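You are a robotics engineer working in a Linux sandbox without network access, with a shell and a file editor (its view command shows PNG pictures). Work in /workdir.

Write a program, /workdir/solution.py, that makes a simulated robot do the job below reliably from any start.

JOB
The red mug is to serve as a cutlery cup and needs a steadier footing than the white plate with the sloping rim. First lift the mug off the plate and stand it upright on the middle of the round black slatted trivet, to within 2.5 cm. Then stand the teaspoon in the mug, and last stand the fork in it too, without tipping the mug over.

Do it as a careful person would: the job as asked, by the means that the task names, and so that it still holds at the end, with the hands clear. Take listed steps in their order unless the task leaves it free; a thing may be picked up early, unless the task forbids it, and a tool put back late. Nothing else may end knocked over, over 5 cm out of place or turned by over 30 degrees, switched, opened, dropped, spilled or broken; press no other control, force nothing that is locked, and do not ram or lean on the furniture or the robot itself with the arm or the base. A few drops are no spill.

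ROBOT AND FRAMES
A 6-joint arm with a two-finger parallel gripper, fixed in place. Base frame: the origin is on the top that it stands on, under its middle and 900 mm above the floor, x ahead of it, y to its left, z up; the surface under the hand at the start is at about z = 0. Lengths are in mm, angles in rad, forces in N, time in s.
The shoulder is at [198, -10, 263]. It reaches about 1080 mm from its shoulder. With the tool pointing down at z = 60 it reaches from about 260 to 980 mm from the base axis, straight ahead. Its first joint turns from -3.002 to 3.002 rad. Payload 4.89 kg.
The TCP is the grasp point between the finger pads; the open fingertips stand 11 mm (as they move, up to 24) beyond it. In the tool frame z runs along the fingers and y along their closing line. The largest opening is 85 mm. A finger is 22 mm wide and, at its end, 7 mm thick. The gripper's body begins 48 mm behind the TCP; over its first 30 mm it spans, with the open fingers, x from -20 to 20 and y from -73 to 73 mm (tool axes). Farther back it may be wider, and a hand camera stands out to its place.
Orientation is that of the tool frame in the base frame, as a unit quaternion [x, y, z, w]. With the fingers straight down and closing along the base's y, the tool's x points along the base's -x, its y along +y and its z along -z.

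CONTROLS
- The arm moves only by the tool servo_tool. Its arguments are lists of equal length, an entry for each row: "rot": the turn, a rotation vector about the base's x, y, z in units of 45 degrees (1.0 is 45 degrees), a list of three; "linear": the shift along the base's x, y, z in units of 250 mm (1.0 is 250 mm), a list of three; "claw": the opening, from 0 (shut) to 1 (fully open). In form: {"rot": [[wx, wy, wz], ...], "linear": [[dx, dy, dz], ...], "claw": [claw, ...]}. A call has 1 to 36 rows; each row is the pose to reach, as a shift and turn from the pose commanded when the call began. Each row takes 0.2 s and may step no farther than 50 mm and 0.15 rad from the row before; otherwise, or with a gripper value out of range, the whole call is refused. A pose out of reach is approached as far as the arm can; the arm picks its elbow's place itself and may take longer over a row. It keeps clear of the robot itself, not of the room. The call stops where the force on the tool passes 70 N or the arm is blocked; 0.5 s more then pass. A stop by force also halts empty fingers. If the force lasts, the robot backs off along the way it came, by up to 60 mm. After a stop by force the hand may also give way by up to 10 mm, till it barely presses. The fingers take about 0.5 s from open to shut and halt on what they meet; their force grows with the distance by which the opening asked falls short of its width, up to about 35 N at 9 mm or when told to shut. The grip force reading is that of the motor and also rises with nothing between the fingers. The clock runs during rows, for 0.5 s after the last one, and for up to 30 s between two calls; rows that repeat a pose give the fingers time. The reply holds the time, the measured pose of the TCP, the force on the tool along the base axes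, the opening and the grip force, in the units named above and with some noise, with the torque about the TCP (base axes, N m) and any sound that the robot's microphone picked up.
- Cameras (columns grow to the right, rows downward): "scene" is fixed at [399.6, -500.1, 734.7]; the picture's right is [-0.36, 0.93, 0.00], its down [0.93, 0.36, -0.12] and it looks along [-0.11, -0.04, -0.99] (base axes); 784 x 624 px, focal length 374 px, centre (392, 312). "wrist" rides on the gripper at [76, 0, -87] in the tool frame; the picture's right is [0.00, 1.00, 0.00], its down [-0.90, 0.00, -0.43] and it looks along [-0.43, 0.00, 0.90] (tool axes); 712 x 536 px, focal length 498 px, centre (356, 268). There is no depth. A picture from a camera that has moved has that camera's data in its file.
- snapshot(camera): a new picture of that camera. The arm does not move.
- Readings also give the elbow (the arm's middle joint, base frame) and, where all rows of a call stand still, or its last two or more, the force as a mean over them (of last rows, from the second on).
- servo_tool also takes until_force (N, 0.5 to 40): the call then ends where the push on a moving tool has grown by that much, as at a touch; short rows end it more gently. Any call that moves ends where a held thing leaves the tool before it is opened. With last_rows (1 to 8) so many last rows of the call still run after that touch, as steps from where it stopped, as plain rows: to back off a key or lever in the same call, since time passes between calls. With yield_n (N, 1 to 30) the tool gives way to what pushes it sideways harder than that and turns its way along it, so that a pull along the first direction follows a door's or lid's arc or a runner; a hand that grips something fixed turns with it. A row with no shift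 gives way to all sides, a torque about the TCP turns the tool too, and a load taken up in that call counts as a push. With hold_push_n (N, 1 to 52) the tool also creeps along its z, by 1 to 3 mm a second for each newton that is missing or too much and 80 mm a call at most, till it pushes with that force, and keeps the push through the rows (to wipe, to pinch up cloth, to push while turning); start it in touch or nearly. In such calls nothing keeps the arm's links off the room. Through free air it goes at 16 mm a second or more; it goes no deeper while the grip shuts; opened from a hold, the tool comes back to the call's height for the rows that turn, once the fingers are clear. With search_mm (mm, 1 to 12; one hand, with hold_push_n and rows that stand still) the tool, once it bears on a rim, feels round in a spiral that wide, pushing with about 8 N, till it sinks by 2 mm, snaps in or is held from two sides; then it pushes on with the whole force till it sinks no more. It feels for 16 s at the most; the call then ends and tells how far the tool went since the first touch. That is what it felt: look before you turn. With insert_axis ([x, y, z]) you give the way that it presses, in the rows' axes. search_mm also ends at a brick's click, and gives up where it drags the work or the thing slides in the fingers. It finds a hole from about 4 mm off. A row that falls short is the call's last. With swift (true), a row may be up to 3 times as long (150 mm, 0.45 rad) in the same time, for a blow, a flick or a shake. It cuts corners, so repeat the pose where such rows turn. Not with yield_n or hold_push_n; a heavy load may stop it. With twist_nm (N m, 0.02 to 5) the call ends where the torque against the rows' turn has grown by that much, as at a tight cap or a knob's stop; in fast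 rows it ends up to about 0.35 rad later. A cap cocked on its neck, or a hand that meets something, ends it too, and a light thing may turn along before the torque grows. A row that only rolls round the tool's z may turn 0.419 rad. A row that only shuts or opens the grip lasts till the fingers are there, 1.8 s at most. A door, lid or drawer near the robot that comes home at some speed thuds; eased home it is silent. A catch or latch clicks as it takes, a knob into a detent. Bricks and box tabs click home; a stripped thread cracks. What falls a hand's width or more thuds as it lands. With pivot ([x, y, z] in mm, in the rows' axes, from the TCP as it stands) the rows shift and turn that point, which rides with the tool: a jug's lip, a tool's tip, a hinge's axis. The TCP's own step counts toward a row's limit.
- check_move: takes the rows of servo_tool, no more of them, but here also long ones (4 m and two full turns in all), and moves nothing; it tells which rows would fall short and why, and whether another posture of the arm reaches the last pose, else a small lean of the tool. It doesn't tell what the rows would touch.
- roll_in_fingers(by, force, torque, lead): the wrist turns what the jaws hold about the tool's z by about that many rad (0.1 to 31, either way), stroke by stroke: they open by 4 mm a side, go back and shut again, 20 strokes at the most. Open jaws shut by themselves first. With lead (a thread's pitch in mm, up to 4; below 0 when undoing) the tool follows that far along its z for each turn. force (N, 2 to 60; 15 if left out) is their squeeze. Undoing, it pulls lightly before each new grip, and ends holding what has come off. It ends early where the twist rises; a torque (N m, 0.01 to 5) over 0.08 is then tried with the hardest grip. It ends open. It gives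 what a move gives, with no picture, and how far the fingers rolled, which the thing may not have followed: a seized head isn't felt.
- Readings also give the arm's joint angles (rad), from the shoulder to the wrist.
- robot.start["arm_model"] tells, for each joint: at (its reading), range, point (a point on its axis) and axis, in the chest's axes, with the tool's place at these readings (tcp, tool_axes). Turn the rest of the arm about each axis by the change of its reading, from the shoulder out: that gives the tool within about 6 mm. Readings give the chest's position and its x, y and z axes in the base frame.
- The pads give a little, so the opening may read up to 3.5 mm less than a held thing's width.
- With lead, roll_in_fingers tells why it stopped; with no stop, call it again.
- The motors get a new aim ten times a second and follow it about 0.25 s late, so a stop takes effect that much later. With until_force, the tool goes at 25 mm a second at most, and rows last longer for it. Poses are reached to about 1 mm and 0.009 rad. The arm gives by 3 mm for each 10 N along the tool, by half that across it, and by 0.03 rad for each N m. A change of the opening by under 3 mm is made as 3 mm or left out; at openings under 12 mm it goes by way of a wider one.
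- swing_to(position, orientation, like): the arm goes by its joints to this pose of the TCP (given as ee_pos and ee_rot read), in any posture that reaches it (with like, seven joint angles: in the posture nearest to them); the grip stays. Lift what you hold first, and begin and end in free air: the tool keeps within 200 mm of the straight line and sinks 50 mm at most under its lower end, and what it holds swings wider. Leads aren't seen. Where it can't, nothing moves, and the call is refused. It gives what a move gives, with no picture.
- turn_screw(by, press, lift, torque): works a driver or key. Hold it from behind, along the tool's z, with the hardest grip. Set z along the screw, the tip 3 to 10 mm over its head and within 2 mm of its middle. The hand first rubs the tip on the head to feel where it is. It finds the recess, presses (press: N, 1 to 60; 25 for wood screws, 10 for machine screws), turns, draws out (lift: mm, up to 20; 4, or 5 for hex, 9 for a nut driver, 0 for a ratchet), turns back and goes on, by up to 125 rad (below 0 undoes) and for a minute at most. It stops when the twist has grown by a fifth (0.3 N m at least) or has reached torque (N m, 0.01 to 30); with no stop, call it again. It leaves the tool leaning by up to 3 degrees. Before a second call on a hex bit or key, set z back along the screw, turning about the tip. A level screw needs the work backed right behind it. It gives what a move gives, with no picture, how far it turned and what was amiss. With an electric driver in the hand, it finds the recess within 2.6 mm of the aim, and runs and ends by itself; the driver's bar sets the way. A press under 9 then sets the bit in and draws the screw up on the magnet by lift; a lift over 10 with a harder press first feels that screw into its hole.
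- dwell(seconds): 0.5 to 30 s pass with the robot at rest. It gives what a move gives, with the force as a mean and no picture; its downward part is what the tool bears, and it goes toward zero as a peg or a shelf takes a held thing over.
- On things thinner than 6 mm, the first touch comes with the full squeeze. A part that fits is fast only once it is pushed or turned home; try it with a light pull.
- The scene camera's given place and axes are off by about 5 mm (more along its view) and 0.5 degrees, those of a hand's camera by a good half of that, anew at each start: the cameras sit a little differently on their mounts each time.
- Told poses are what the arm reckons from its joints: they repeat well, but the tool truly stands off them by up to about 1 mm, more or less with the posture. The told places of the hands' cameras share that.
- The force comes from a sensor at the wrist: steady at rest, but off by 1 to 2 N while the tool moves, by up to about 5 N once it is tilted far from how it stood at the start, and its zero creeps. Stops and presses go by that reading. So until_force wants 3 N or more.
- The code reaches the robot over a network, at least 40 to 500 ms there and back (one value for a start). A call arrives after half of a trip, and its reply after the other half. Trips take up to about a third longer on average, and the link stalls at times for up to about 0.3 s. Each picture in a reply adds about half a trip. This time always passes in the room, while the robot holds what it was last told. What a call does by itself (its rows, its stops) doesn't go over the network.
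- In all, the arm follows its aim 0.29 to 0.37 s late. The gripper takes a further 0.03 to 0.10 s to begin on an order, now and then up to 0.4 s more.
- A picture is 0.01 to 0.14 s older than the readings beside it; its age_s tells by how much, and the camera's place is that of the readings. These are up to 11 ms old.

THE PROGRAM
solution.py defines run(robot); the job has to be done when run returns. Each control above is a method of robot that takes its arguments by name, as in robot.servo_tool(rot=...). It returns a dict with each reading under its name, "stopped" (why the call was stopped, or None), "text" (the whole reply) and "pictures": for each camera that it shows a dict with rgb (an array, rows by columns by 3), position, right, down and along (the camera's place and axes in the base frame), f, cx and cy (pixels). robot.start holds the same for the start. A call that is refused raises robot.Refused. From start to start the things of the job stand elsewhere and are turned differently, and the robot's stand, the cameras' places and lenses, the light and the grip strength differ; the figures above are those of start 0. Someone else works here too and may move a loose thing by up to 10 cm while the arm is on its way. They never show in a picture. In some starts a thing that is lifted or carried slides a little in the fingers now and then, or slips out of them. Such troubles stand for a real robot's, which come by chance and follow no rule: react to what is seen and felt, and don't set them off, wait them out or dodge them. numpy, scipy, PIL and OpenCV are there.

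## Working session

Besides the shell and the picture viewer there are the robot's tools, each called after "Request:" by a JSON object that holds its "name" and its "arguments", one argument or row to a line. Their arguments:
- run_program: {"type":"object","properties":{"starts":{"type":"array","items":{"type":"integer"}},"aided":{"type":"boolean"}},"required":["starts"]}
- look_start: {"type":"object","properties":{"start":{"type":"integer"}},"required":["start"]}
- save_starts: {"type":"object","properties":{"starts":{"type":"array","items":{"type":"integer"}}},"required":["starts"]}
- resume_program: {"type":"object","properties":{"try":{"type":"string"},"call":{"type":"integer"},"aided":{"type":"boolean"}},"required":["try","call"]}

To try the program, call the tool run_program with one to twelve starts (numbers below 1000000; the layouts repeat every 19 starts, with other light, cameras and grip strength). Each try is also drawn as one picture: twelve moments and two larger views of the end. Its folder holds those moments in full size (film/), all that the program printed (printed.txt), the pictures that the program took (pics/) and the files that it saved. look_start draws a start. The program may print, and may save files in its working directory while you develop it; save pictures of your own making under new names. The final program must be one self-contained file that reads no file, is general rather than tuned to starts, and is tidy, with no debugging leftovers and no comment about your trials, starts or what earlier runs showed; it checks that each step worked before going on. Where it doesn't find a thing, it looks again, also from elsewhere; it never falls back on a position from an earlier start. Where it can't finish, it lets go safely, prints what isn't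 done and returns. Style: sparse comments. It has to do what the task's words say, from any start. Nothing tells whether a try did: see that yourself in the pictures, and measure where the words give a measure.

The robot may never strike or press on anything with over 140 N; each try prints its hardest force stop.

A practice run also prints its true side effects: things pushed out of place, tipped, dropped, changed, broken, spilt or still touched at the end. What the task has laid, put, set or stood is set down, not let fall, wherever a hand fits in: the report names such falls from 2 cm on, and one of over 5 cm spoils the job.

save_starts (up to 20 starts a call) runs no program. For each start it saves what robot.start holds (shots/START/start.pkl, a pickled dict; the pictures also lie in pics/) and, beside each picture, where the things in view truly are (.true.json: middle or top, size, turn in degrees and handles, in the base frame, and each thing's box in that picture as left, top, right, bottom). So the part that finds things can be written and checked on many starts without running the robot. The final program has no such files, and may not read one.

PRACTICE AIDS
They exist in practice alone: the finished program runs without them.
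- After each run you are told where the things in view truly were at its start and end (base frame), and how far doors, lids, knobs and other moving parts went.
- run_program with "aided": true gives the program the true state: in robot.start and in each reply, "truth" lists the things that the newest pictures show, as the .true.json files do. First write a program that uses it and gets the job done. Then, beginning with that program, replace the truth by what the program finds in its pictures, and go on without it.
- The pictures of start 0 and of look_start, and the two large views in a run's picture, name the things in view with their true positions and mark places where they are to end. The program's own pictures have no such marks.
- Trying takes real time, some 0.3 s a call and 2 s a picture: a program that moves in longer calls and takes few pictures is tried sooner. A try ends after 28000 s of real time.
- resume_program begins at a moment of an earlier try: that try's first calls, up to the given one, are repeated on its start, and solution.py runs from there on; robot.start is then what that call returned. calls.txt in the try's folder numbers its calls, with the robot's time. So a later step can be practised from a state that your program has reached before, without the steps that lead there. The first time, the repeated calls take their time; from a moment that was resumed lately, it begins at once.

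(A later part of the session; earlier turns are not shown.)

```bash
cd /workdir/dev && cat b.sh && wc -l src/*.py && cat src/10_head.py src/30_plan.py
```

```text
cd /workdir/dev; cat src/10_head.py src/20_model.py src/22_arm.py src/25_sight.py src/26_find.py src/30_plan.py src/40_job.py > sol.py
if [ "$1" == final ]; then cp sol.py ../solution.py; else cat sol.py src/95_trace.py $1 > ../solution.py; fi
  224 src/10_head.py
  155 src/20_model.py
  155 src/22_arm.py
  213 src/25_sight.py
  205 src/26_find.py
  149 src/30_plan.py
   31 src/35_plan2.py
  500 src/40_job.py
  183 src/90_aided.py
   20 src/91_calib.py
   10 src/92_touch.py
   97 src/95_trace.py
 1942 total
"""Stand the red mug on the trivet, then stand the teaspoon and the fork in it.

Lengths are in mm and angles in rad, in the base frame unless a name says otherwise.
"""
import contextlib
import copy
import itertools
from dataclasses import dataclass
from functools import cache, partial, reduce

import cv2
import numpy as np
from scipy import ndimage
from scipy.spatial.transform import Rotation

UP = np.array([0.0, 0.0, 1.0])

MUG_R, MUG_GLAZE, MUG_WALL, MUG_H, MUG_DEPTH, MUG_HANDLE = 39.0, 38.3, 3.0, 95.0, 88.0, 77.0
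MUG_BALANCE = 3.0
TRIVET_R, TRIVET_H = 90.0, 18.0
PLATE_R, PLATE_H = 134.0, 25.0
PLATE_SECTION = (72.0, 90.0, PLATE_R), (6.0, 17.0, PLATE_H)
EGG_CUP_R, EGG_CUP_H = 25.0, 62.0

# Rows: place along the piece (handle to head), half width, and how far its edge stands out on the face's side.
PROFILES = {
    "teaspoon": np.array([
        (-70, 1.5, -5.4), (-68, 3.3, -5.5), (-64, 4.4, -5.6), (-52, 4.4, -5.8), (-40, 4.1, -4.4),
        (-20, 3.3, -0.3), (0, 2.5, 3.5), (15, 2.0, 5.7), (22, 2.0, 5.4), (25, 2.6, 4.7),
        (28, 7.0, 3.5), (33, 11.0, 2.8), (40, 13.7, 2.5), (47, 14.5, 2.5), (55, 13.0, 2.3),
        (63, 9.0, 2.2), (68, 5.0, 2.0), (70, 2.0, 2.0)]),
    "fork": np.array([
        (-97.5, 1.5, -4.5), (-95.5, 4.0, -4.6), (-91, 5.6, -5.0), (-80, 5.6, -5.7), (-60, 5.2, -4.2),
        (-40, 4.4, -1.5), (-20, 3.2, 1.2), (0, 2.3, 3.5), (12, 2.2, 4.5), (18, 3.2, 4.3),
        (25, 6.3, 3.4), (33, 9.8, 1.5), (40, 11.7, -0.4), (48, 12.3, -3.0), (60, 11.7, -5.8),
        (70, 11.5, -4.0), (80, 11.4, 1.0), (90, 11.3, 8.0), (97.5, 11.2, 13.5)]),
}
# The rolls about its length at which a piece can lie: face up, face down, on either edge.
RESTS = {"teaspoon": (0, np.pi), "fork": (0, np.pi, 1.73, -1.73)}
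HOLLOWS = {"teaspoon": ((25, 36, 47, 58, 70), (0, 6.5, 8.5, 6.5, 0)), "fork": ((0, 1), (0, 0))}
HEAD_START, BALANCE_POINT = 22.0, 5.0

SHOULDER = np.array([60.0, 0.0, 263.0])
UPPER_ARM, FOREARM, UPPER_OFFSET, WRIST_OFFSET, WRIST_LINK, TOOL_LINK = 425, 392, 138, 133, 100, 242
ROLL_LIMIT = 3.0
PEDESTAL = np.array([(-128.0, -228.0, 60.0), (144.0, 123.0, 100.0)])
MAST = np.array([-95.0, -190.0])
CAMERA_IN_TOOL = np.array([76.0, 0.0, -87.0])
CAMERA_PITCH = 0.445
FULL_OPENING = 85.0
RULED_OUT = 50.0


class Setback(Exception):
    """A step did not work; the job looks again and retries."""


class Missing(Setback):
    """A thing was looked for all over the counter in vain."""


# ---------------------------------------------------------------- geometry

def unit(v):
    v = np.asarray(v, float)
    return v / np.maximum(np.linalg.norm(v, axis=-1, keepdims=True), 1e-9)


def dot(a, b):
    return np.sum(a * b, axis=-1)


def length(v):
    return np.linalg.norm(v, axis=-1)


def apart(a, b):
    """Distance as seen from above."""
    return length(a[..., :2] - b[..., :2])


def heading(angle):
    return np.stack([np.cos(angle), np.sin(angle), np.zeros_like(angle, float)], -1)


def bearing(v):
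    return np.arctan2(v[..., 1], v[..., 0])


def at_height(xy, z):
    return np.array([xy[0], xy[1], z], float)


def all_round(degrees):
    return np.radians(np.arange(0, 360, degrees))


def circle(radius, count=72):
    return radius * heading(np.linspace(0, 2 * np.pi, count, endpoint=False))


def frame(z, x):
    """Rotation matrices with the given z axis and their x axis nearest to x."""
    z = unit(z)
    x = unit(x - z * dot(x, z)[..., None])
    return np.stack(np.broadcast_arrays(x, np.cross(z, x), z), -1)


def rolled(axis, angle):
    turns = axis * np.asarray(angle)[..., None]
    return Rotation.from_rotvec(turns.reshape(-1, 3)).as_matrix().reshape(turns.shape + (3,))


def turn_between(R0, R1):
    return np.arccos(np.clip((np.sum(R0 * R1, axis=(-1, -2)) - 1) / 2, -1, 1))


def slant(R):
    """The angle of the tool from pointing straight down."""
    return np.arccos(np.clip(-R[..., 2, 2], -1, 1))


def place(points, p, R):
    return points @ np.swapaxes(R, -1, -2) + p[..., None, :]


def grid(*axes):
    return np.array(list(itertools.product(*axes)), float).T


def to_segment(points, a, b):
    a, b = a[..., None, :], b[..., None, :]
    t = np.clip(dot(points - a, b - a) / dot(b - a, b - a), 0, 1)
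    return length(points - a - t[..., None] * (b - a))


def beyond(*excess):
    """Signed distance to a solid, given how far a point lies outside each of its bounds."""
    excess = np.stack(np.broadcast_arrays(*excess), -1)
    return length(np.maximum(excess, 0)) + np.minimum(excess.max(-1), 0)


def outside_hull(hull, points):
    """Signed distance, as seen from above, to the convex hull of some points."""
    x, y = (np.ascontiguousarray(points[..., i]) for i in (0, 1))
    return reduce(np.maximum, (x * way[0] + y * way[1] - (hull @ way).max() for way in circle(1, 48)))


# ---------------------------------------------------------------- things

@dataclass
class Round:
    """A round thing: the middle of its top, its radius and, for the mug, its handle's bearing."""
    top: np.ndarray
    radius: float
    handle: float = None


@dataclass
class Piece:
    """A piece of cutlery; the axes are handle to head, across, and face."""
    name: str
    origin: np.ndarray
    axes: np.ndarray

    @property
    def half_length(self):
        return PROFILES[self.name][-1, 0]

    def half_width(self, s):
        return np.interp(s, *PROFILES[self.name][:, :2].T)

    def spine(self, s):
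        return self.origin + own_spine(self.name, s) @ self.axes.T

    def ends(self):
        return self.spine([-self.half_length, self.half_length])

    def balls(self):
        s = np.linspace(-self.half_length, self.half_length, 22)
        across = np.maximum(self.half_width(s) - 2, 0)[:, None] * self.axes[:, 1]
        points = np.vstack([self.spine(s) + across, self.spine(s) - across])
        return np.c_[points, np.full(len(points), 2.0)]

    def carried_to(self, p, R):
        return Piece(self.name, p + R @ self.origin, R @ self.axes)

    def seen_from(self, p, R):
        return Piece(self.name, R.T @ (self.origin - p), R.T @ self.axes)


def own_spine(name, s):
    s = np.asarray(s, float)
    return np.stack([s, 0 * s, np.interp(s, *PROFILES[name][:, ::2].T)], -1)


def lying(name, ground, x, y, yaw, roll):
    """Origins and axes of a piece that has settled on the ground; a roll of pi is face down."""
    s = np.linspace(-1, 1, 25) * PROFILES[name][-1, 0]
    facing = np.cos(roll)[:, None]
    bulge = np.hypot(np.interp(s, *HOLLOWS[name]) * np.maximum(facing, 0),
                     np.interp(s, *PROFILES[name][:, :2].T) * np.sin(roll)[:, None])
    underside = facing * own_spine(name, s)[:, 2] - bulge - 1
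    along, middle = heading(yaw), np.stack([x, y, 0 * x], -1)
    needed = ground(middle[:, None] + s[:, None] * along[:, None]) - underside
    slopes = np.linspace(-0.45, 0.45, 61)
    rises = (needed[:, None] - slopes[:, None] * (s - BALANCE_POINT)).max(-1)
    slope = slopes[rises.argmin(-1)]
    origins = middle + (rises.min(-1) - slope * BALANCE_POINT)[:, None] * UP
    along = unit(along + slope[:, None] * UP)
    return origins, rolled(along, roll) @ frame(UP - along * along[:, 2:], along)


def standing(name, end, mug, rim_way, foot_way, foot_reach, roll):
    """Origins and axes of a piece in the mug, leaning on its rim; end is the lower one (1: head)."""
    half = PROFILES[name][-1, 0]
    tip, rest = own_spine(name, [end * half, end * (half - 108)])
    rest[2] -= np.interp(rest[0], *HOLLOWS[name])
    foot = mug.top + heading(foot_way) * foot_reach[:, None] - (MUG_DEPTH - 2) * UP
    shaft = unit(mug.top + heading(rim_way) * (MUG_R - MUG_WALL - 2) - foot)
    axes = rolled(shaft, roll) @ frame(shaft, UP) @ frame(rest - tip, UP).T
    return foot - axes @ tip, axes


# ---------------------------------------------------------------- plans

MUG_GRIP, MUG_HOVER, MUG_HOP = 33.0, 85.0, 50.0
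CARRY_HEIGHT = PLATE_H + 8
PIECE_HOVER = 75.0
# Where a piece may be held: the end that is to go down (1: head), the place along it, and a cost.
HOLDS = {"teaspoon": ((-1, 12, 0), (1, -20, 1), (1, -36, 1.5), (1, -55, 3), (-1, 47, 5)),
         "fork": ((-1, 6, 0), (1, -20, 2), (1, -40, 2.5), (1, -72, 4), (-1, 48, 5))}


@dataclass
class Grasp:
    """The tool's pose at a grasp, the way out from it and the opening to come in with."""
    p: np.ndarray
    R: np.ndarray
    way_out: np.ndarray
    opening: float


@dataclass
class Hold(Grasp):
    """A grasp of a piece: the end to go down, the place along it, how deep the pads take it, its pose in the tool."""
    end: int
    station: float
    bite: float
    piece: Piece
    cost: float


@dataclass
class Stand:
    """How a held piece goes into the mug: the tool's places over it and in it, and its turn."""
    over: np.ndarray
    inside: np.ndarray
    R: np.ndarray
    cost: float


def plan_views(arm, target, distance, tried):
    """Tool poses from which the hand camera sees a point from that distance, away from tried places."""
    way, slope, spin = grid(all_round(30), (0.05, 0.25, 0.45, 0.65), all_round(30))
    sight = -UP * np.cos(slope)[:, None] - heading(way) * np.sin(slope)[:, None]
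    R = frame(sight, heading(spin)) @ rolled(np.array([0, 1, 0]), CAMERA_PITCH - 0.08)
    eye = target - distance * sight
    p = eye - R @ CAMERA_IN_TOOL
    margins = arm.room.assess(p, R, FULL_OPENING, arm.load)
    cost = hazard(margins, 30, 30, 30) + lack(margins["low"], 120) + 3 * lack(-slope, -0.25) + 0.5 * slope
    cost += 0.2 * np.abs(margins["roll"] - posture(arm.p, arm.R)["roll"]) + 0.002 * length(p - arm.p)
    cost += 0.5 * slant(R) + sum(0.04 * lack(length(eye - old), 90) for old in tried)
    cost += 0.1 * lack(to_pedestal(target + np.linspace(0, 1, 30)[:, None] * (eye - target)[:, None]).min(-1), 30)
    return [(p[i], R[i]) for i in ranked(cost, R, 8)]


def plan_mug_grips(room):
    """Grips across the mug, clear of its handle, each with the tool's turn for setting it down."""
    mug = room.things["mug"]
    side, skew, tilt, turn = grid((0, np.pi), np.radians([0, -20, 20, -40, 40]), np.radians([0, -12, 12, -24, 24]),
                                  np.radians([0, -30, 30, -60, 60]))
    R0 = frame(-UP, heading(mug.handle + side + skew)) @ rolled(np.array([0, 1, 0]), tilt)
    R1 = rolled(UP, turn) @ R0
    p0, p1 = (np.tile(top - MUG_GRIP * UP, (len(R0), 1)) for top in (mug.top, room.things["trivet"].top + MUG_H * UP))
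    start, hover, end = (room.assess(p, R, FULL_OPENING, skip=("mug",))
                         for p, R in ((p0, R0), (p0 - MUG_HOVER * R0[..., 2], R0), (p1, R1)))
    cost = np.abs(skew) + 0.7 * np.abs(turn) + 6 * np.abs(tilt) + 0.3 * (np.abs(start["roll"]) + np.abs(end["roll"]))
    cost += np.maximum(hazard(start), hazard(hover)) + hazard(end)
    cost += RULED_OUT * (np.abs(start["roll"] - end["roll"]) > 2.5)
    return [(Grasp(p0[i], R0[i], -R0[i, :, 2], FULL_OPENING), R1[i]) for i in ranked(cost, R0, 12)]


def plan_holds(room, piece, failed):
    """Grasps of a lying piece, the best first. The hand leans towards the end that stays up."""
    tilt, roll, side, oblique = grid(np.radians([0, 10, 20, 28, 36, 44, 52]),
                                     np.radians([0, -10, 10, -20, 20, -30, 30]), (1, -1), (0, 1))
    along = unit(piece.axes[:, 0] * [1, 1, 0])
    down = -UP * np.cos(roll)[:, None] + np.cross(UP, along) * np.sin(roll)[:, None]
    holds = []
    for (end, station, penalty), play in itertools.product(HOLDS[piece.name], (18, 10)):
        opening = 2 * piece.half_width(station + np.arange(-12, 13)).max() + play
        z = down * np.cos(tilt)[:, None] + end * along * np.sin(tilt)[:, None]
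        R = frame(z, -side[:, None] * end * along)
        # The piece crosses the pads just inside their lower corners, and these just clear the ground.
        target = piece.spine(station) - (side * np.interp(tilt, [0, 0.2, 0.8], [0, 2, 7]))[:, None] * R[..., 0]
        corners = grid((-11, 11), np.array([-1, 0, 1]) * (opening / 2 + 7), [fingertip(0)]).T
        bite = np.full(len(z), 12.0)
        for _ in range(3):
            tips = place(corners, target - (fingertip(0) - bite)[:, None] * z, R)
            bite -= lack((tips[..., 2] - room.ground(tips, 3)).min(-1), 1.0) / -z[:, 2]
        p = target - (fingertip(0) - bite)[:, None] * z
        way_out = np.where(oblique[:, None] > 0, -z, UP)
        penalty += 3 * failed.count((piece.name, station))
        cost = penalty + 0.25 * (18 - play) + 0.15 * lack(bite, 6) ** 2 + RULED_OUT * (bite < -0.5)
        cost += 0.05 * lack(-np.abs(np.degrees(tilt) - 24), -4) + 6 * np.abs(roll) + 0.3 * (side < 0) + 0.05 * oblique
        cost += np.max([hazard(room.assess(p + rise * way_out, R, width, skip=(piece.name,)))
                        for rise, width in ((0, opening), (25, opening), (PIECE_HOVER, FULL_OPENING))], 0)
        holds += [Hold(p[i], R[i], way_out[i], opening, end, station, bite[i], piece.seen_from(p[i], R[i]), cost[i])
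                  for i in np.flatnonzero(cost < RULED_OUT)]
    if not holds:
        return []
    return [holds[i] for i in ranked(np.array([hold.cost for hold in holds]), np.array([hold.R for hold in holds]), 24)]


def plan_withdrawal(arm):
    """The level shift that draws a held piece out from under the plate's rim."""
    way, distance = grid(all_round(10), np.arange(8, 90, 4))
    shifts = heading(way) * distance[:, None] + UP
    margins = arm.room.assess(arm.p + shifts, np.tile(arm.R, (len(shifts), 1, 1)), arm.width, arm.load)
    return shifts[np.argmin(hazard(margins) + 0.1 * distance + lack(margins["load"], 0))]


def plan_carries(arm, stand):
    """Low paths, well inside the counter's edges, that bring a held piece near the mug and turn it to go in."""
    room, p0, R0 = arm.room, arm.p, arm.R
    turn = np.angle(np.exp(1j * (bearing(stand.R[:, 1]) - bearing(R0[:, 1]))))
    way, distance, yaw = grid(all_round(15), (130, 170, 210, 260), (turn, turn - np.sign(turn) * 2 * np.pi, 0))
    goals = at_height(room.things["mug"].top, p0[2]) + heading(way) * distance[:, None]
    t = np.linspace(0, 1, 17)[1:]
    p = p0 + t[:, None] * (goals - p0)[:, None]
    Rs = rolled(UP, yaw[:, None] * t ** 1.5) @ R0
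    margins = room.assess(p, Rs, arm.width, arm.load)
    depth = -outside_hull(room.counter(), p + Rs @ arm.load[:, :3].mean(0))
    cost = hazard(margins, 12, 18, 12).max(-1) + RULED_OUT * (np.abs(np.diff(margins["roll"])).max(-1) > 1)
    cost += 0.03 * lack(depth[:, -1], 150) + 0.02 * lack(depth, 60).mean(-1) + 0.01 * distance + 0.2 * np.abs(yaw)
    cost += 0.8 * np.abs(margins["roll"][:, -1] - posture(stand.over, stand.R)["roll"])
    return [(p[i], Rs[i]) for i in np.argsort(cost)[:4] if cost[i] < 15]


def plan_stands(room, hold):
    """Ways to stand the held piece in the mug, leaning nearly as it will rest, the best first."""
    mug, piece = room.things["mug"], hold.piece
    tip = piece.spine(hold.end * piece.half_length)
    shaft = unit(tip - piece.spine(hold.end * (piece.half_length - 95)))
    way, lean, aside, lift = grid(all_round(15), np.radians([12, 20, 27]), (-15, 0, 15), (3, 9))
    lower = -UP * np.cos(lean)[:, None] + heading(way) * np.sin(lean)[:, None]
    R = frame(lower, heading(way)) @ frame(shaft, -UP).T
    beside = mug.top + heading(way + np.pi / 2) * aside[:, None]
    foot = beside + heading(way) * (0.5 * MUG_DEPTH * np.tan(lean))[:, None] - UP * (MUG_DEPTH - lift)[:, None]
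    inside, over = foot - R @ tip, beside + 22 * UP - R @ tip
    cost = 0.05 * (27 - np.degrees(lean)) + 0.06 * lift + 0.02 * np.abs(aside)
    cost += 0.03 * lack(-np.degrees(slant(R)), -45) + 0.2 * turn_between(R, hold.R)
    assess = partial(room.assess, R=R, skip=(piece.name, "trivet"))
    margins = [assess(inside - back * R[..., 2], opening=hold.opening - 6) for back in (0, 45)]
    for share in np.linspace(0, 1, 5):
        m = assess(over + share * (inside - over), opening=hold.opening - 18, load=piece.balls())
        # Brushing past what is in the mug already is allowed, at a price.
        margins.append(dict(m, load=np.maximum(m["load"], 0)))
    cost += np.max([hazard(m, fingers=7, body=12, load=8) for m in margins], 0)
    return [Stand(over[i], inside[i], R[i], cost[i]) for i in ranked(cost, R, 14)]
```

```bash
cd /workdir/dev && cat src/40_job.py
```

```text
# ---------------------------------------------------------------- the job

# Scores from which a fit is believed.
SURE = {"mug": 0.6, "trivet": 0.65, "teaspoon": 0.35, "fork": 0.37}
PATIENCE = 25


def middle(thing):
    return thing.top if isinstance(thing, Round) else thing.spine(0)


class Job:
    def __init__(self, robot):
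        pictures = robot.start["pictures"]
        self.room = Room(np.array(robot.start["ee_pos"]), np.array(pictures["scene"]["position"]))
        self.things = self.room.things
        self.arm = Arm(robot, self.room)
        self.first_pose = self.arm.p, self.arm.R
        self.pad_pictures = []
        self.offset = np.zeros(3)
        self.mug_placed = False
        self.stood = []
        self.hints = {}
        self.grasp = None
        self.held = None
        self.way_out = None
        self.released = {}
        self.tried_at = []
        self.handled = set()
        self.failed_holds = []
        self.least_width = 0.0
        self.open_view("wrist", pictures["wrist"])
        scene = self.open_view("scene", pictures["scene"])
        for top in self.spot("trivet", scene)[:1]:
            self.things["trivet"] = Round(top, TRIVET_R)
        for top in self.spot("mug", scene)[:1]:
            self.things["mug"] = Round(top, MUG_R)
        self.note_egg_cup(scene)

    # ------------------------------------------------------------ looking

    def open_view(self, camera, picture):
        view, arm = View(picture), self.arm
        if camera == "wrist":
            if arm.width > FULL_OPENING - 1 and len(self.pad_pictures) < 8:
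                self.pad_pictures.append(picture)
                offset, score = camera_offset(self.pad_pictures, *self.first_pose)
                self.offset = offset if score > 0.4 else self.offset
            view.eye += arm.R @ self.offset
        blocks = finger_blocks(arm.p, arm.R, arm.width) if camera == "wrist" else arm_blocks(arm.p, arm.R)
        return view.without(blocks + [grid(*(PEDESTAL + [[-4], [4]]).T).T])

    def look(self, camera="wrist"):
        return self.open_view(camera, self.arm.snapshot(camera))

    def inspect(self, target, distance, tried):
        """Point the hand camera at a place, from elsewhere than before; None if the arm can't."""
        for p, R in plan_views(self.arm, target, distance, tried):
            if self.arm.travel(p, R):
                view = self.look()
                tried.append(view.eye)
                self.note_egg_cup(view)
                return view
        return None

    def note_egg_cup(self, view):
        for cup in find_egg_cups(view):
            if self.room.includes(cup.top, 90):
                self.things["egg cup"] = cup
                return

    def without_mug(self, view):
        return view.without(mug_blocks(self.things["mug"]))

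    def spot(self, name, scene):
        """Places that the room's camera suggests for a thing."""
        if name == "mug":
            return spot_mug(scene)
        if name == "trivet":
            trivet, score = find_trivet(scene, SHOULDER, 1000)
            return [trivet.top] if score > 0.55 else []
        counter = self.room.counter()
        centre = (counter.min(0) + counter.max(0)) / 2
        spots = spot_piece(self.without_mug(scene), name, centre, apart(counter, centre).max(), 10)
        spots = [p for p, _ in spots if self.room.includes(p, 60) and not self.room.ground(p, 30)]
        return sorted(spots, key=lambda p: not self.room.includes(p, 10))

    def find(self, name, view):
        if name == "mug":
            return find_mug(view, view.on_level(view.centre, MUG_H + 10), 200)
        centre = view.on_level(view.centre, 0)
        if name == "trivet":
            return find_trivet(view, centre, 300)
        view = self.without_mug(view)
        spots = [spot for spot in spot_piece(view, name, centre, 260, 5) if self.room.includes(spot[0], 120)]
        fits = [self.fit([view], name, *spot) for spot in spots[:3]]
        if name == "teaspoon":
            fits = [fit for fit in fits if not self.is_fork(view, *fit)]
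        return best_of(fits)

    def fit(self, views, name, near, yaw, like=None):
        """A lying piece, in any way that it may lie near that place, or lying like a given one."""
        plate, ground = self.things["plate"], self.room.ground
        rests = RESTS[name] if name in self.handled else RESTS[name][:2]
        line = near + np.linspace(-1, 1, 15)[:, None] * PROFILES[name][-1, 0] * heading(yaw)
        under = [False, True][:1 + int(70 < apart(line, plate.top).min() < plate.radius + 12)]
        if like is not None:
            rests = [max(RESTS[name], key=lambda roll: like.axes[2, 1:] @ [np.sin(roll), np.cos(roll)])]
            under = [self.room.is_under_plate(like)]
        fits = [fit_lying(views, name, ground, near, yaw, rests)] if False in under else []
        if True in under:
            views = [view.without([plate.top + circle(plate.radius + 1)]) for view in views]
            fits.append(fit_lying(views, name, partial(ground, on=("trivet",)), near, yaw, rests))
        return best_of(fits)

    def is_fork(self, view, spoon, score):
        """Whether the fork's outline explains a supposed teaspoon better."""
        yaw = bearing(spoon.axes[:, 0])
        return score > 0.2 and any(fit_lying([view], "fork", self.room.ground, spoon.spine(s), yaw, (0,))[1] > score
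                                   for s in (-10, 0, 10))

    def places(self, name):
        """Where to look for a thing: where it was, where the room's camera hints, then all over."""
        start = self.hints.pop(name, middle(self.things[name]) if name in self.things else None)
        if start is not None:
            yield start
        yield from self.spot(name, self.look("scene"))[:2]
        spots = grid(*[np.arange(-900, 901, 170)] * 2, [MUG_H if name == "mug" else 0]).T
        spots = spots[self.room.includes(spots, 70) & (self.room.ahead(spots) > 170)]
        order = apart(spots, spots.mean(0) if start is None else start) + 10 * self.room.ground(spots)
        for count, i in enumerate(np.argsort(order), 1):
            yield spots[i]
            if count % 4 == 0:
                yield from self.spot(name, self.look("scene"))[:1]

    def examine(self, name, target, tried):
        """Look at a place until what shows there is clear; returns the fit and the last view."""
        views, thing, score = [], None, 0.0
        for _ in range(4):
            view = self.inspect(target, 240 if name == "mug" else 300, tried)
            thing, score = self.find(name, view) if view else (None, 0.0)
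            if score < (0.55 if name in self.handled else 0.75) * SURE[name]:
                break
            aimed, target = apart(middle(thing), target), middle(thing)
            if aimed > 80:
                views, score = [], 0.0
                continue
            if name in PROFILES:
                # Several views together tell more, and tell how a piece is rolled.
                views = views * int(aimed < 25) + [self.without_mug(view)]
                if len(views) > 1:
                    thing, score = self.fit(views, name, thing.origin, bearing(thing.axes[:, 0]))
                    score += 0.04 * len(views)
                elif thing.axes[2, 2] < 0.95 or name in self.handled:
                    continue
            if score > SURE[name]:
                break
        return thing, score, view

    def locate(self, name, guess=True):
        """Find a thing in close, well-aimed pictures; with guess, the likeliest fit does at a pinch."""
        tried, fits = [], []
        for target in self.places(name):
            thing, score, view = self.examine(name, target, tried)
            if score > SURE[name]:
                self.things[name] = thing
                return view
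            fits.append((thing, score))
        thing, score = best_of(fits)
        if guess and score > 0.7 * SURE[name]:
            self.things[name] = thing
            return None
        self.things.pop(name, None)
        raise Missing(f"the {name} is nowhere to be seen")

    def recheck_mug(self, view):
        """Measure the mug and the trivet anew in a picture from above; returns whether the mug shows."""
        mug, score = find_mug(view, self.things["mug"].top)
        if score > SURE["mug"]:
            self.things["mug"] = mug
            self.recheck_trivet(view, mug)
        return score > SURE["mug"]

    def recheck_trivet(self, view, mug):
        trivet, score = find_trivet(view.without(mug_blocks(mug)), self.things["trivet"].top)
        if score > SURE["trivet"]:
            self.things["trivet"] = trivet
        return score > SURE["trivet"]

    def mug_is_home(self, tolerance):
        mug = self.things["mug"]
        return apart(mug.top, self.things["trivet"].top) < tolerance and abs(mug.top[2] - TRIVET_H - MUG_H) < 12

    # ------------------------------------------------------------ holding

    def close_on(self, name, grasp, widths, balls):
        """Shut the fingers and check that they have met the thing."""
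        arm = self.arm
        arm.grip(lack(4, widths[0]))
        if not widths[0] < arm.width < widths[1]:
            arm.grip(grasp.opening)
            raise Setback(f"the fingers missed the {name}")
        self.hints[name] = middle(self.things.pop(name))
        self.handled.add(name)
        self.held, self.grasp, arm.load = name, grasp, balls
        self.least_width = min(widths[0], arm.width / 2) if name in PROFILES else widths[0]

    def check_grip(self):
        if self.arm.width < self.least_width:
            raise Setback(f"the {self.held} slipped out")

    def let_go(self, opening):
        self.arm.grip(opening)
        self.held, self.arm.load = None, None

    def back_out(self, distance):
        way, self.way_out = self.way_out, None
        self.arm.shift(distance * way)

    def put_back(self):
        arm, grasp = self.arm, self.grasp
        if self.held == "mug":
            if apart(arm.p, self.things["trivet"].top) > TRIVET_R - MUG_R:
                arm.shift(10 * UP)
                arm.feel(at_height(grasp.p, arm.p[2]), arm.R)
            arm.feel(at_height(arm.p, MUG_H - MUG_GRIP - 10), arm.R)
        else:
            if self.way_out is not None:
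                self.back_out(lack(arm.p[2], 230))
            if apart(arm.p, grasp.p) < 10 or arm.travel(grasp.p + 45 * grasp.way_out, grasp.R):
                arm.feel(grasp.p - 2 * UP, grasp.R)
            else:
                arm.feel(at_height(arm.p, fingertip(arm.width)), arm.R)
        self.way_out = grasp.way_out
        self.let_go(grasp.opening)

    def recover(self):
        """Put back what is still held, and get the open hand into free air."""
        arm = self.arm
        if self.held and arm.width < self.least_width:
            self.hints[self.held] = at_height(arm.p, MUG_H + 10 if self.held == "mug" else 0)
            self.held, arm.load = None, None
        if self.held:
            self.put_back()
        self.way_out = UP if self.way_out is None else self.way_out
        self.back_out(np.clip(190 - arm.p[2], 10, 85))
        arm.grip(FULL_OPENING)

    # ------------------------------------------------------------ the mug

    def move_mug(self):
        view = self.locate("trivet")
        # A trivet that juts over the counter's edge may rock unless it is loaded a little inboard.
        inboard = -8 * towards_edge(view, self.things["trivet"]) if view else np.zeros(3)
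        view = self.locate("mug")
        if "plate" not in self.things:
            plate, score = find_plate(view, self.things["mug"].top) if view else (None, 0.0)
            roughly = Round(at_height(self.things["mug"].top, PLATE_H), PLATE_R + 30)
            self.things["plate"] = plate if score > 0.18 else roughly
        if not self.mug_is_home(20):
            handle, R = self.take_mug()
            self.carry_mug(handle, R, inboard)
            self.set_mug_down(handle)
            if not (self.recheck_mug(self.look()) and self.mug_is_home(20)):
                raise Setback("the mug does not stand on the middle of the trivet")
        self.mug_placed = True

    def take_mug(self):
        """Grip the mug; returns its handle's direction in the tool, and the tool's turn for setting it down."""
        arm = self.arm
        for _ in range(4):
            for grasp, R_down in plan_mug_grips(self.room):
                if arm.travel(grasp.p + MUG_HOVER * grasp.way_out, grasp.R, grasp.p):
                    break
            else:
                raise Setback("the mug is out of reach")
            before = self.things["mug"]
            mug, score = find_mug(self.look(), before.top)
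            if score < SURE["mug"]:
                raise Setback("the mug is no longer there")
            self.things["mug"] = mug
            if length(mug.top - before.top) < 8 and np.cos(mug.handle - before.handle) > 0.98:
                break
        else:
            raise Setback("the mug does not stay put")
        grasp.p = mug.top - MUG_GRIP * UP
        arm.shift(grasp.p + (MUG_GRIP + 25) * grasp.way_out - arm.p)
        self.way_out = grasp.way_out
        if arm.feel(grasp.p, grasp.R):
            raise Setback("a finger met the mug's rim")
        if fit_held_mug(self.look(), mug.top, arm.R[:, 1])[1] < 0.5:
            raise Setback("the mug is not between the fingers")
        self.close_on("mug", grasp, (70, 83), None)
        return arm.R.T @ heading(mug.handle), R_down

    def held_mug(self, handle):
        """Measure the mug in the fingers in a new picture; returns it, and whether the trivet shows."""
        arm, view = self.arm, self.look()
        self.check_grip()
        top, score = fit_held_mug(view, arm.p + MUG_GRIP * UP, arm.R[:, 1])
        if score < 0.4:
            raise Setback("the mug sits askew in the fingers")
        mug = Round(top, MUG_R, bearing(arm.R @ handle))
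        return mug, self.recheck_trivet(view, mug)

    def carry_mug(self, handle, R, inboard):
        """Go in short, guarded hops, so low that a mug that slips lands while still between the pads."""
        arm = self.arm
        seat = inboard - MUG_BALANCE * R @ handle
        arm.shift((CARRY_HEIGHT + MUG_H - MUG_GRIP - arm.p[2]) * UP, 10)
        touched = False
        for _ in range(25):
            mug, trivet_shows = self.held_mug(handle)
            if mug.top[2] < arm.p[2] + MUG_GRIP - 14 and apart(arm.p, self.grasp.p) < 10:
                raise Setback("the mug has slid in the fingers")
            way = (self.things["trivet"].top + seat - mug.top) * [1, 1, 0]
            if length(way) < 5:
                break
            rise = lack(mug.top[2] - MUG_H, CARRY_HEIGHT)
            if rise > 5 or touched:
                arm.shift(max(rise, 6) * UP, 10)
            share = 1 / np.ceil(length(way) / MUG_HOP)
            turn = share * Rotation.from_matrix(R @ arm.R.T).as_rotvec()
            touched = arm.feel(arm.p + share * way, Rotation.from_rotvec(turn).as_matrix() @ arm.R)
        if not trivet_shows or length(way) >= 5:
            raise Setback("the mug does not get to the middle of the trivet")

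    def set_mug_down(self, handle):
        arm = self.arm
        if not arm.feel(at_height(arm.p, TRIVET_H + MUG_H - MUG_GRIP - 12), arm.R, 4.0):
            raise Setback("the mug does not come to rest on the trivet")
        self.things["mug"], _ = self.held_mug(handle)
        self.let_go(FULL_OPENING)
        self.way_out = -arm.R[:, 2]
        self.back_out(MUG_HOVER)

    # ------------------------------------------------------------ the cutlery

    def stand_piece(self, name):
        near_mug = name in self.hints and apart(self.hints[name], self.things["mug"].top) < 130
        if not (near_mug and self.seen_in_mug(name, (1, -1), 0.34)) and self.still_lies_about(name):
            hold = self.take_piece(name)
            self.put_in_mug(hold)
            if not self.seen_in_mug(name, (hold.end,), 0.26):
                raise Setback(f"the {name} does not show in the mug")
        self.stood.append(name)

    def still_lies_about(self, name):
        """Find a piece on the counter; one that was let go inside the mug and lies nowhere else is in the mug."""
        if name == "teaspoon" and "fork" not in self.things:
            with contextlib.suppress(Missing):
                self.locate("fork")
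        try:
            self.locate(name, guess=name not in self.released)
        except Missing:
            if name not in self.released:
                raise
            self.things[name] = self.released[name]
            print(f"The {name} was let go inside the mug and lies nowhere else, but does not show clearly.")
            return False
        self.released.pop(name, None)
        return True

    def seen_in_mug(self, name, ends, needed):
        tried = []
        for _ in range(3):
            view = self.inspect(self.things["mug"].top + 20 * UP, 270, tried)
            if view and self.recheck_mug(view):
                piece, score = find_standing(view, name, self.things["mug"], ends)
                if score > needed:
                    self.things[name] = piece
                    return True
        return False

    def refit(self, name):
        """The piece in a picture from close by, allowing for a slide along its length."""
        view, piece = self.look(), self.things[name]
        yaw = bearing(piece.axes[:, 0])
        fits = [self.fit([view], name, piece.origin + s * heading(yaw), yaw, piece) for s in (0, -15, 15, -30, 30)]
        return max(fits, key=lambda fit: fit[1] - 0.002 * min(apart(fit[0].origin, piece.origin), 20))

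    def approach(self, piece):
        holds = plan_holds(self.room, piece, self.failed_holds)
        for first in range(0, len(holds), 6):
            options = [(hold.cost + stand.cost, hold) for hold in holds[first:first + 6]
                       for stand in plan_stands(self.room, hold)[:1]]
            for _, hold in sorted(options, key=lambda option: option[0]):
                if self.arm.travel(hold.p + PIECE_HOVER * hold.way_out, hold.R, hold.p):
                    return hold
        raise Setback(f"the {piece.name} is out of reach")

    def take_piece(self, name):
        arm, before = self.arm, self.things[name]
        again = any(apart(before.ends(), ends).max() < 8 for ends in self.tried_at)
        self.tried_at.append(before.ends())
        hold = self.approach(before)
        piece, score = self.refit(name)
        if score < 0.18 or apart(piece.ends(), before.ends()).max() > 9:
            if not again:
                raise Setback(f"the {name} has been moved")
            piece = before
        self.things[name] = piece
        hold.p = hold.p + (piece.spine(hold.station) - before.spine(hold.station)) * [1, 1, 0]
        arm.grip(hold.opening)
        self.way_out = hold.way_out
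        arm.shift(hold.p + 35 * hold.way_out - arm.p)
        touched = arm.feel(hold.p + 4 * hold.way_out, hold.R)
        pressing = again or name in self.handled or hold.bite < 3.5 or self.room.ground(piece.ends()).any()
        touched = touched or arm.feel(hold.p - 6 * pressing * UP, hold.R, 1.2)
        if touched:
            arm.shift(0.5 * UP)
        found, score = self.refit(name)
        astray = apart(found.spine(hold.station), piece.spine(hold.station)) > 9
        if not again and (score < 0.08 or astray or apart(found.ends(), piece.ends()).max() > 20):
            raise Setback(f"the {name} is not between the fingers")
        hold.piece = piece.seen_from(hold.p + (arm.p - hold.p) * UP, arm.R)
        self.failed_holds.append((name, hold.station))
        self.close_on(name, hold, (1.0, hold.opening - 5), hold.piece.balls())
        self.failed_holds.pop()
        if self.room.is_under_plate(piece):
            arm.shift(plan_withdrawal(arm), 8)
        self.back_out(45)
        self.check_grip()
        return hold

    def put_in_mug(self, hold):
        arm, name = self.arm, hold.piece.name
        mug_checked, failed = False, []
        for stand in plan_stands(self.room, hold)[:1]:
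            arm.take_first(plan_carries(arm, stand))
        for _ in range(4):
            for stand in plan_stands(self.room, hold):
                untried = all(turn_between(stand.R, R) > 0.2 for R in failed)
                if untried and arm.travel(stand.over, stand.R, stand.inside):
                    break
            else:
                self.failed_holds.append((name, hold.station))
                raise Setback(f"there is no way into the mug for the {name}")
            self.check_grip()
            self.way_out = unit(stand.over - stand.inside)
            arm.feel(stand.inside, stand.R)
            self.check_grip()
            view, mug = self.look(), self.things["mug"]
            rim_shows = view.shows(mug.top + circle(MUG_R)).mean() > 0.3
            lost = rim_shows and not mug_checked and fit_mug(view, mug.top)[1] < 0.35
            if length(arm.p - stand.inside) < 15 and not lost:
                self.released[name] = hold.piece.carried_to(arm.p, arm.R)
                self.hints[name] = mug.top
                self.let_go(hold.opening - 6)
                self.way_out = -arm.R[:, 2]
                self.back_out(50)
                self.things[name] = self.released[name]
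                arm.grip(FULL_OPENING)
                return
            self.back_out(length(stand.over - arm.p))
            self.recheck_trivet(self.locate("mug", guess=False), self.things["mug"])
            if not self.stood and not self.mug_is_home(23):
                self.mug_placed = False
                raise Setback("the mug has been moved off the middle of the trivet")
            mug_checked = True
            if not lost:
                failed.append(stand.R)
        raise Setback(f"the {name} does not go into the mug")

    # ------------------------------------------------------------ the whole

    def open_steps(self):
        steps = [] if self.mug_placed else [("stand the mug on the trivet", self.move_mug)]
        return steps + [(f"stand the {name} in the mug", partial(self.stand_piece, name))
                        for name in PROFILES if name not in self.stood]

    def work(self):
        """Take the steps in turn, starting one afresh after any mishap; ends with a free hand."""
        patience, upset = PATIENCE, False
        while self.open_steps() and patience > 0:
            try:
                if upset:
                    self.recover()
                    upset = False
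                self.open_steps()[0][1]()
            except Exception as mishap:
                print(f"Setback: {mishap}.")
                patience -= 7 if isinstance(mishap, Missing) else 1
                upset = True
        for _ in range(3 * upset):
                self.recover()
                return


def run(robot):
    job = Job(robot)
    job.work()
    if job.open_steps():
        print(f"Not done: {'; '.join(text for text, _ in job.open_steps())}.")
    elif not job.mug_is_home(25):
        print("Not done: the mug holds the teaspoon and the fork, but is off the middle of the trivet.")
    else:
        offset = apart(job.things["mug"].top, job.things["trivet"].top)
        print(f"Done: the mug stands {offset:.0f} mm from the trivet's middle, with the teaspoon and the fork in it.")
```

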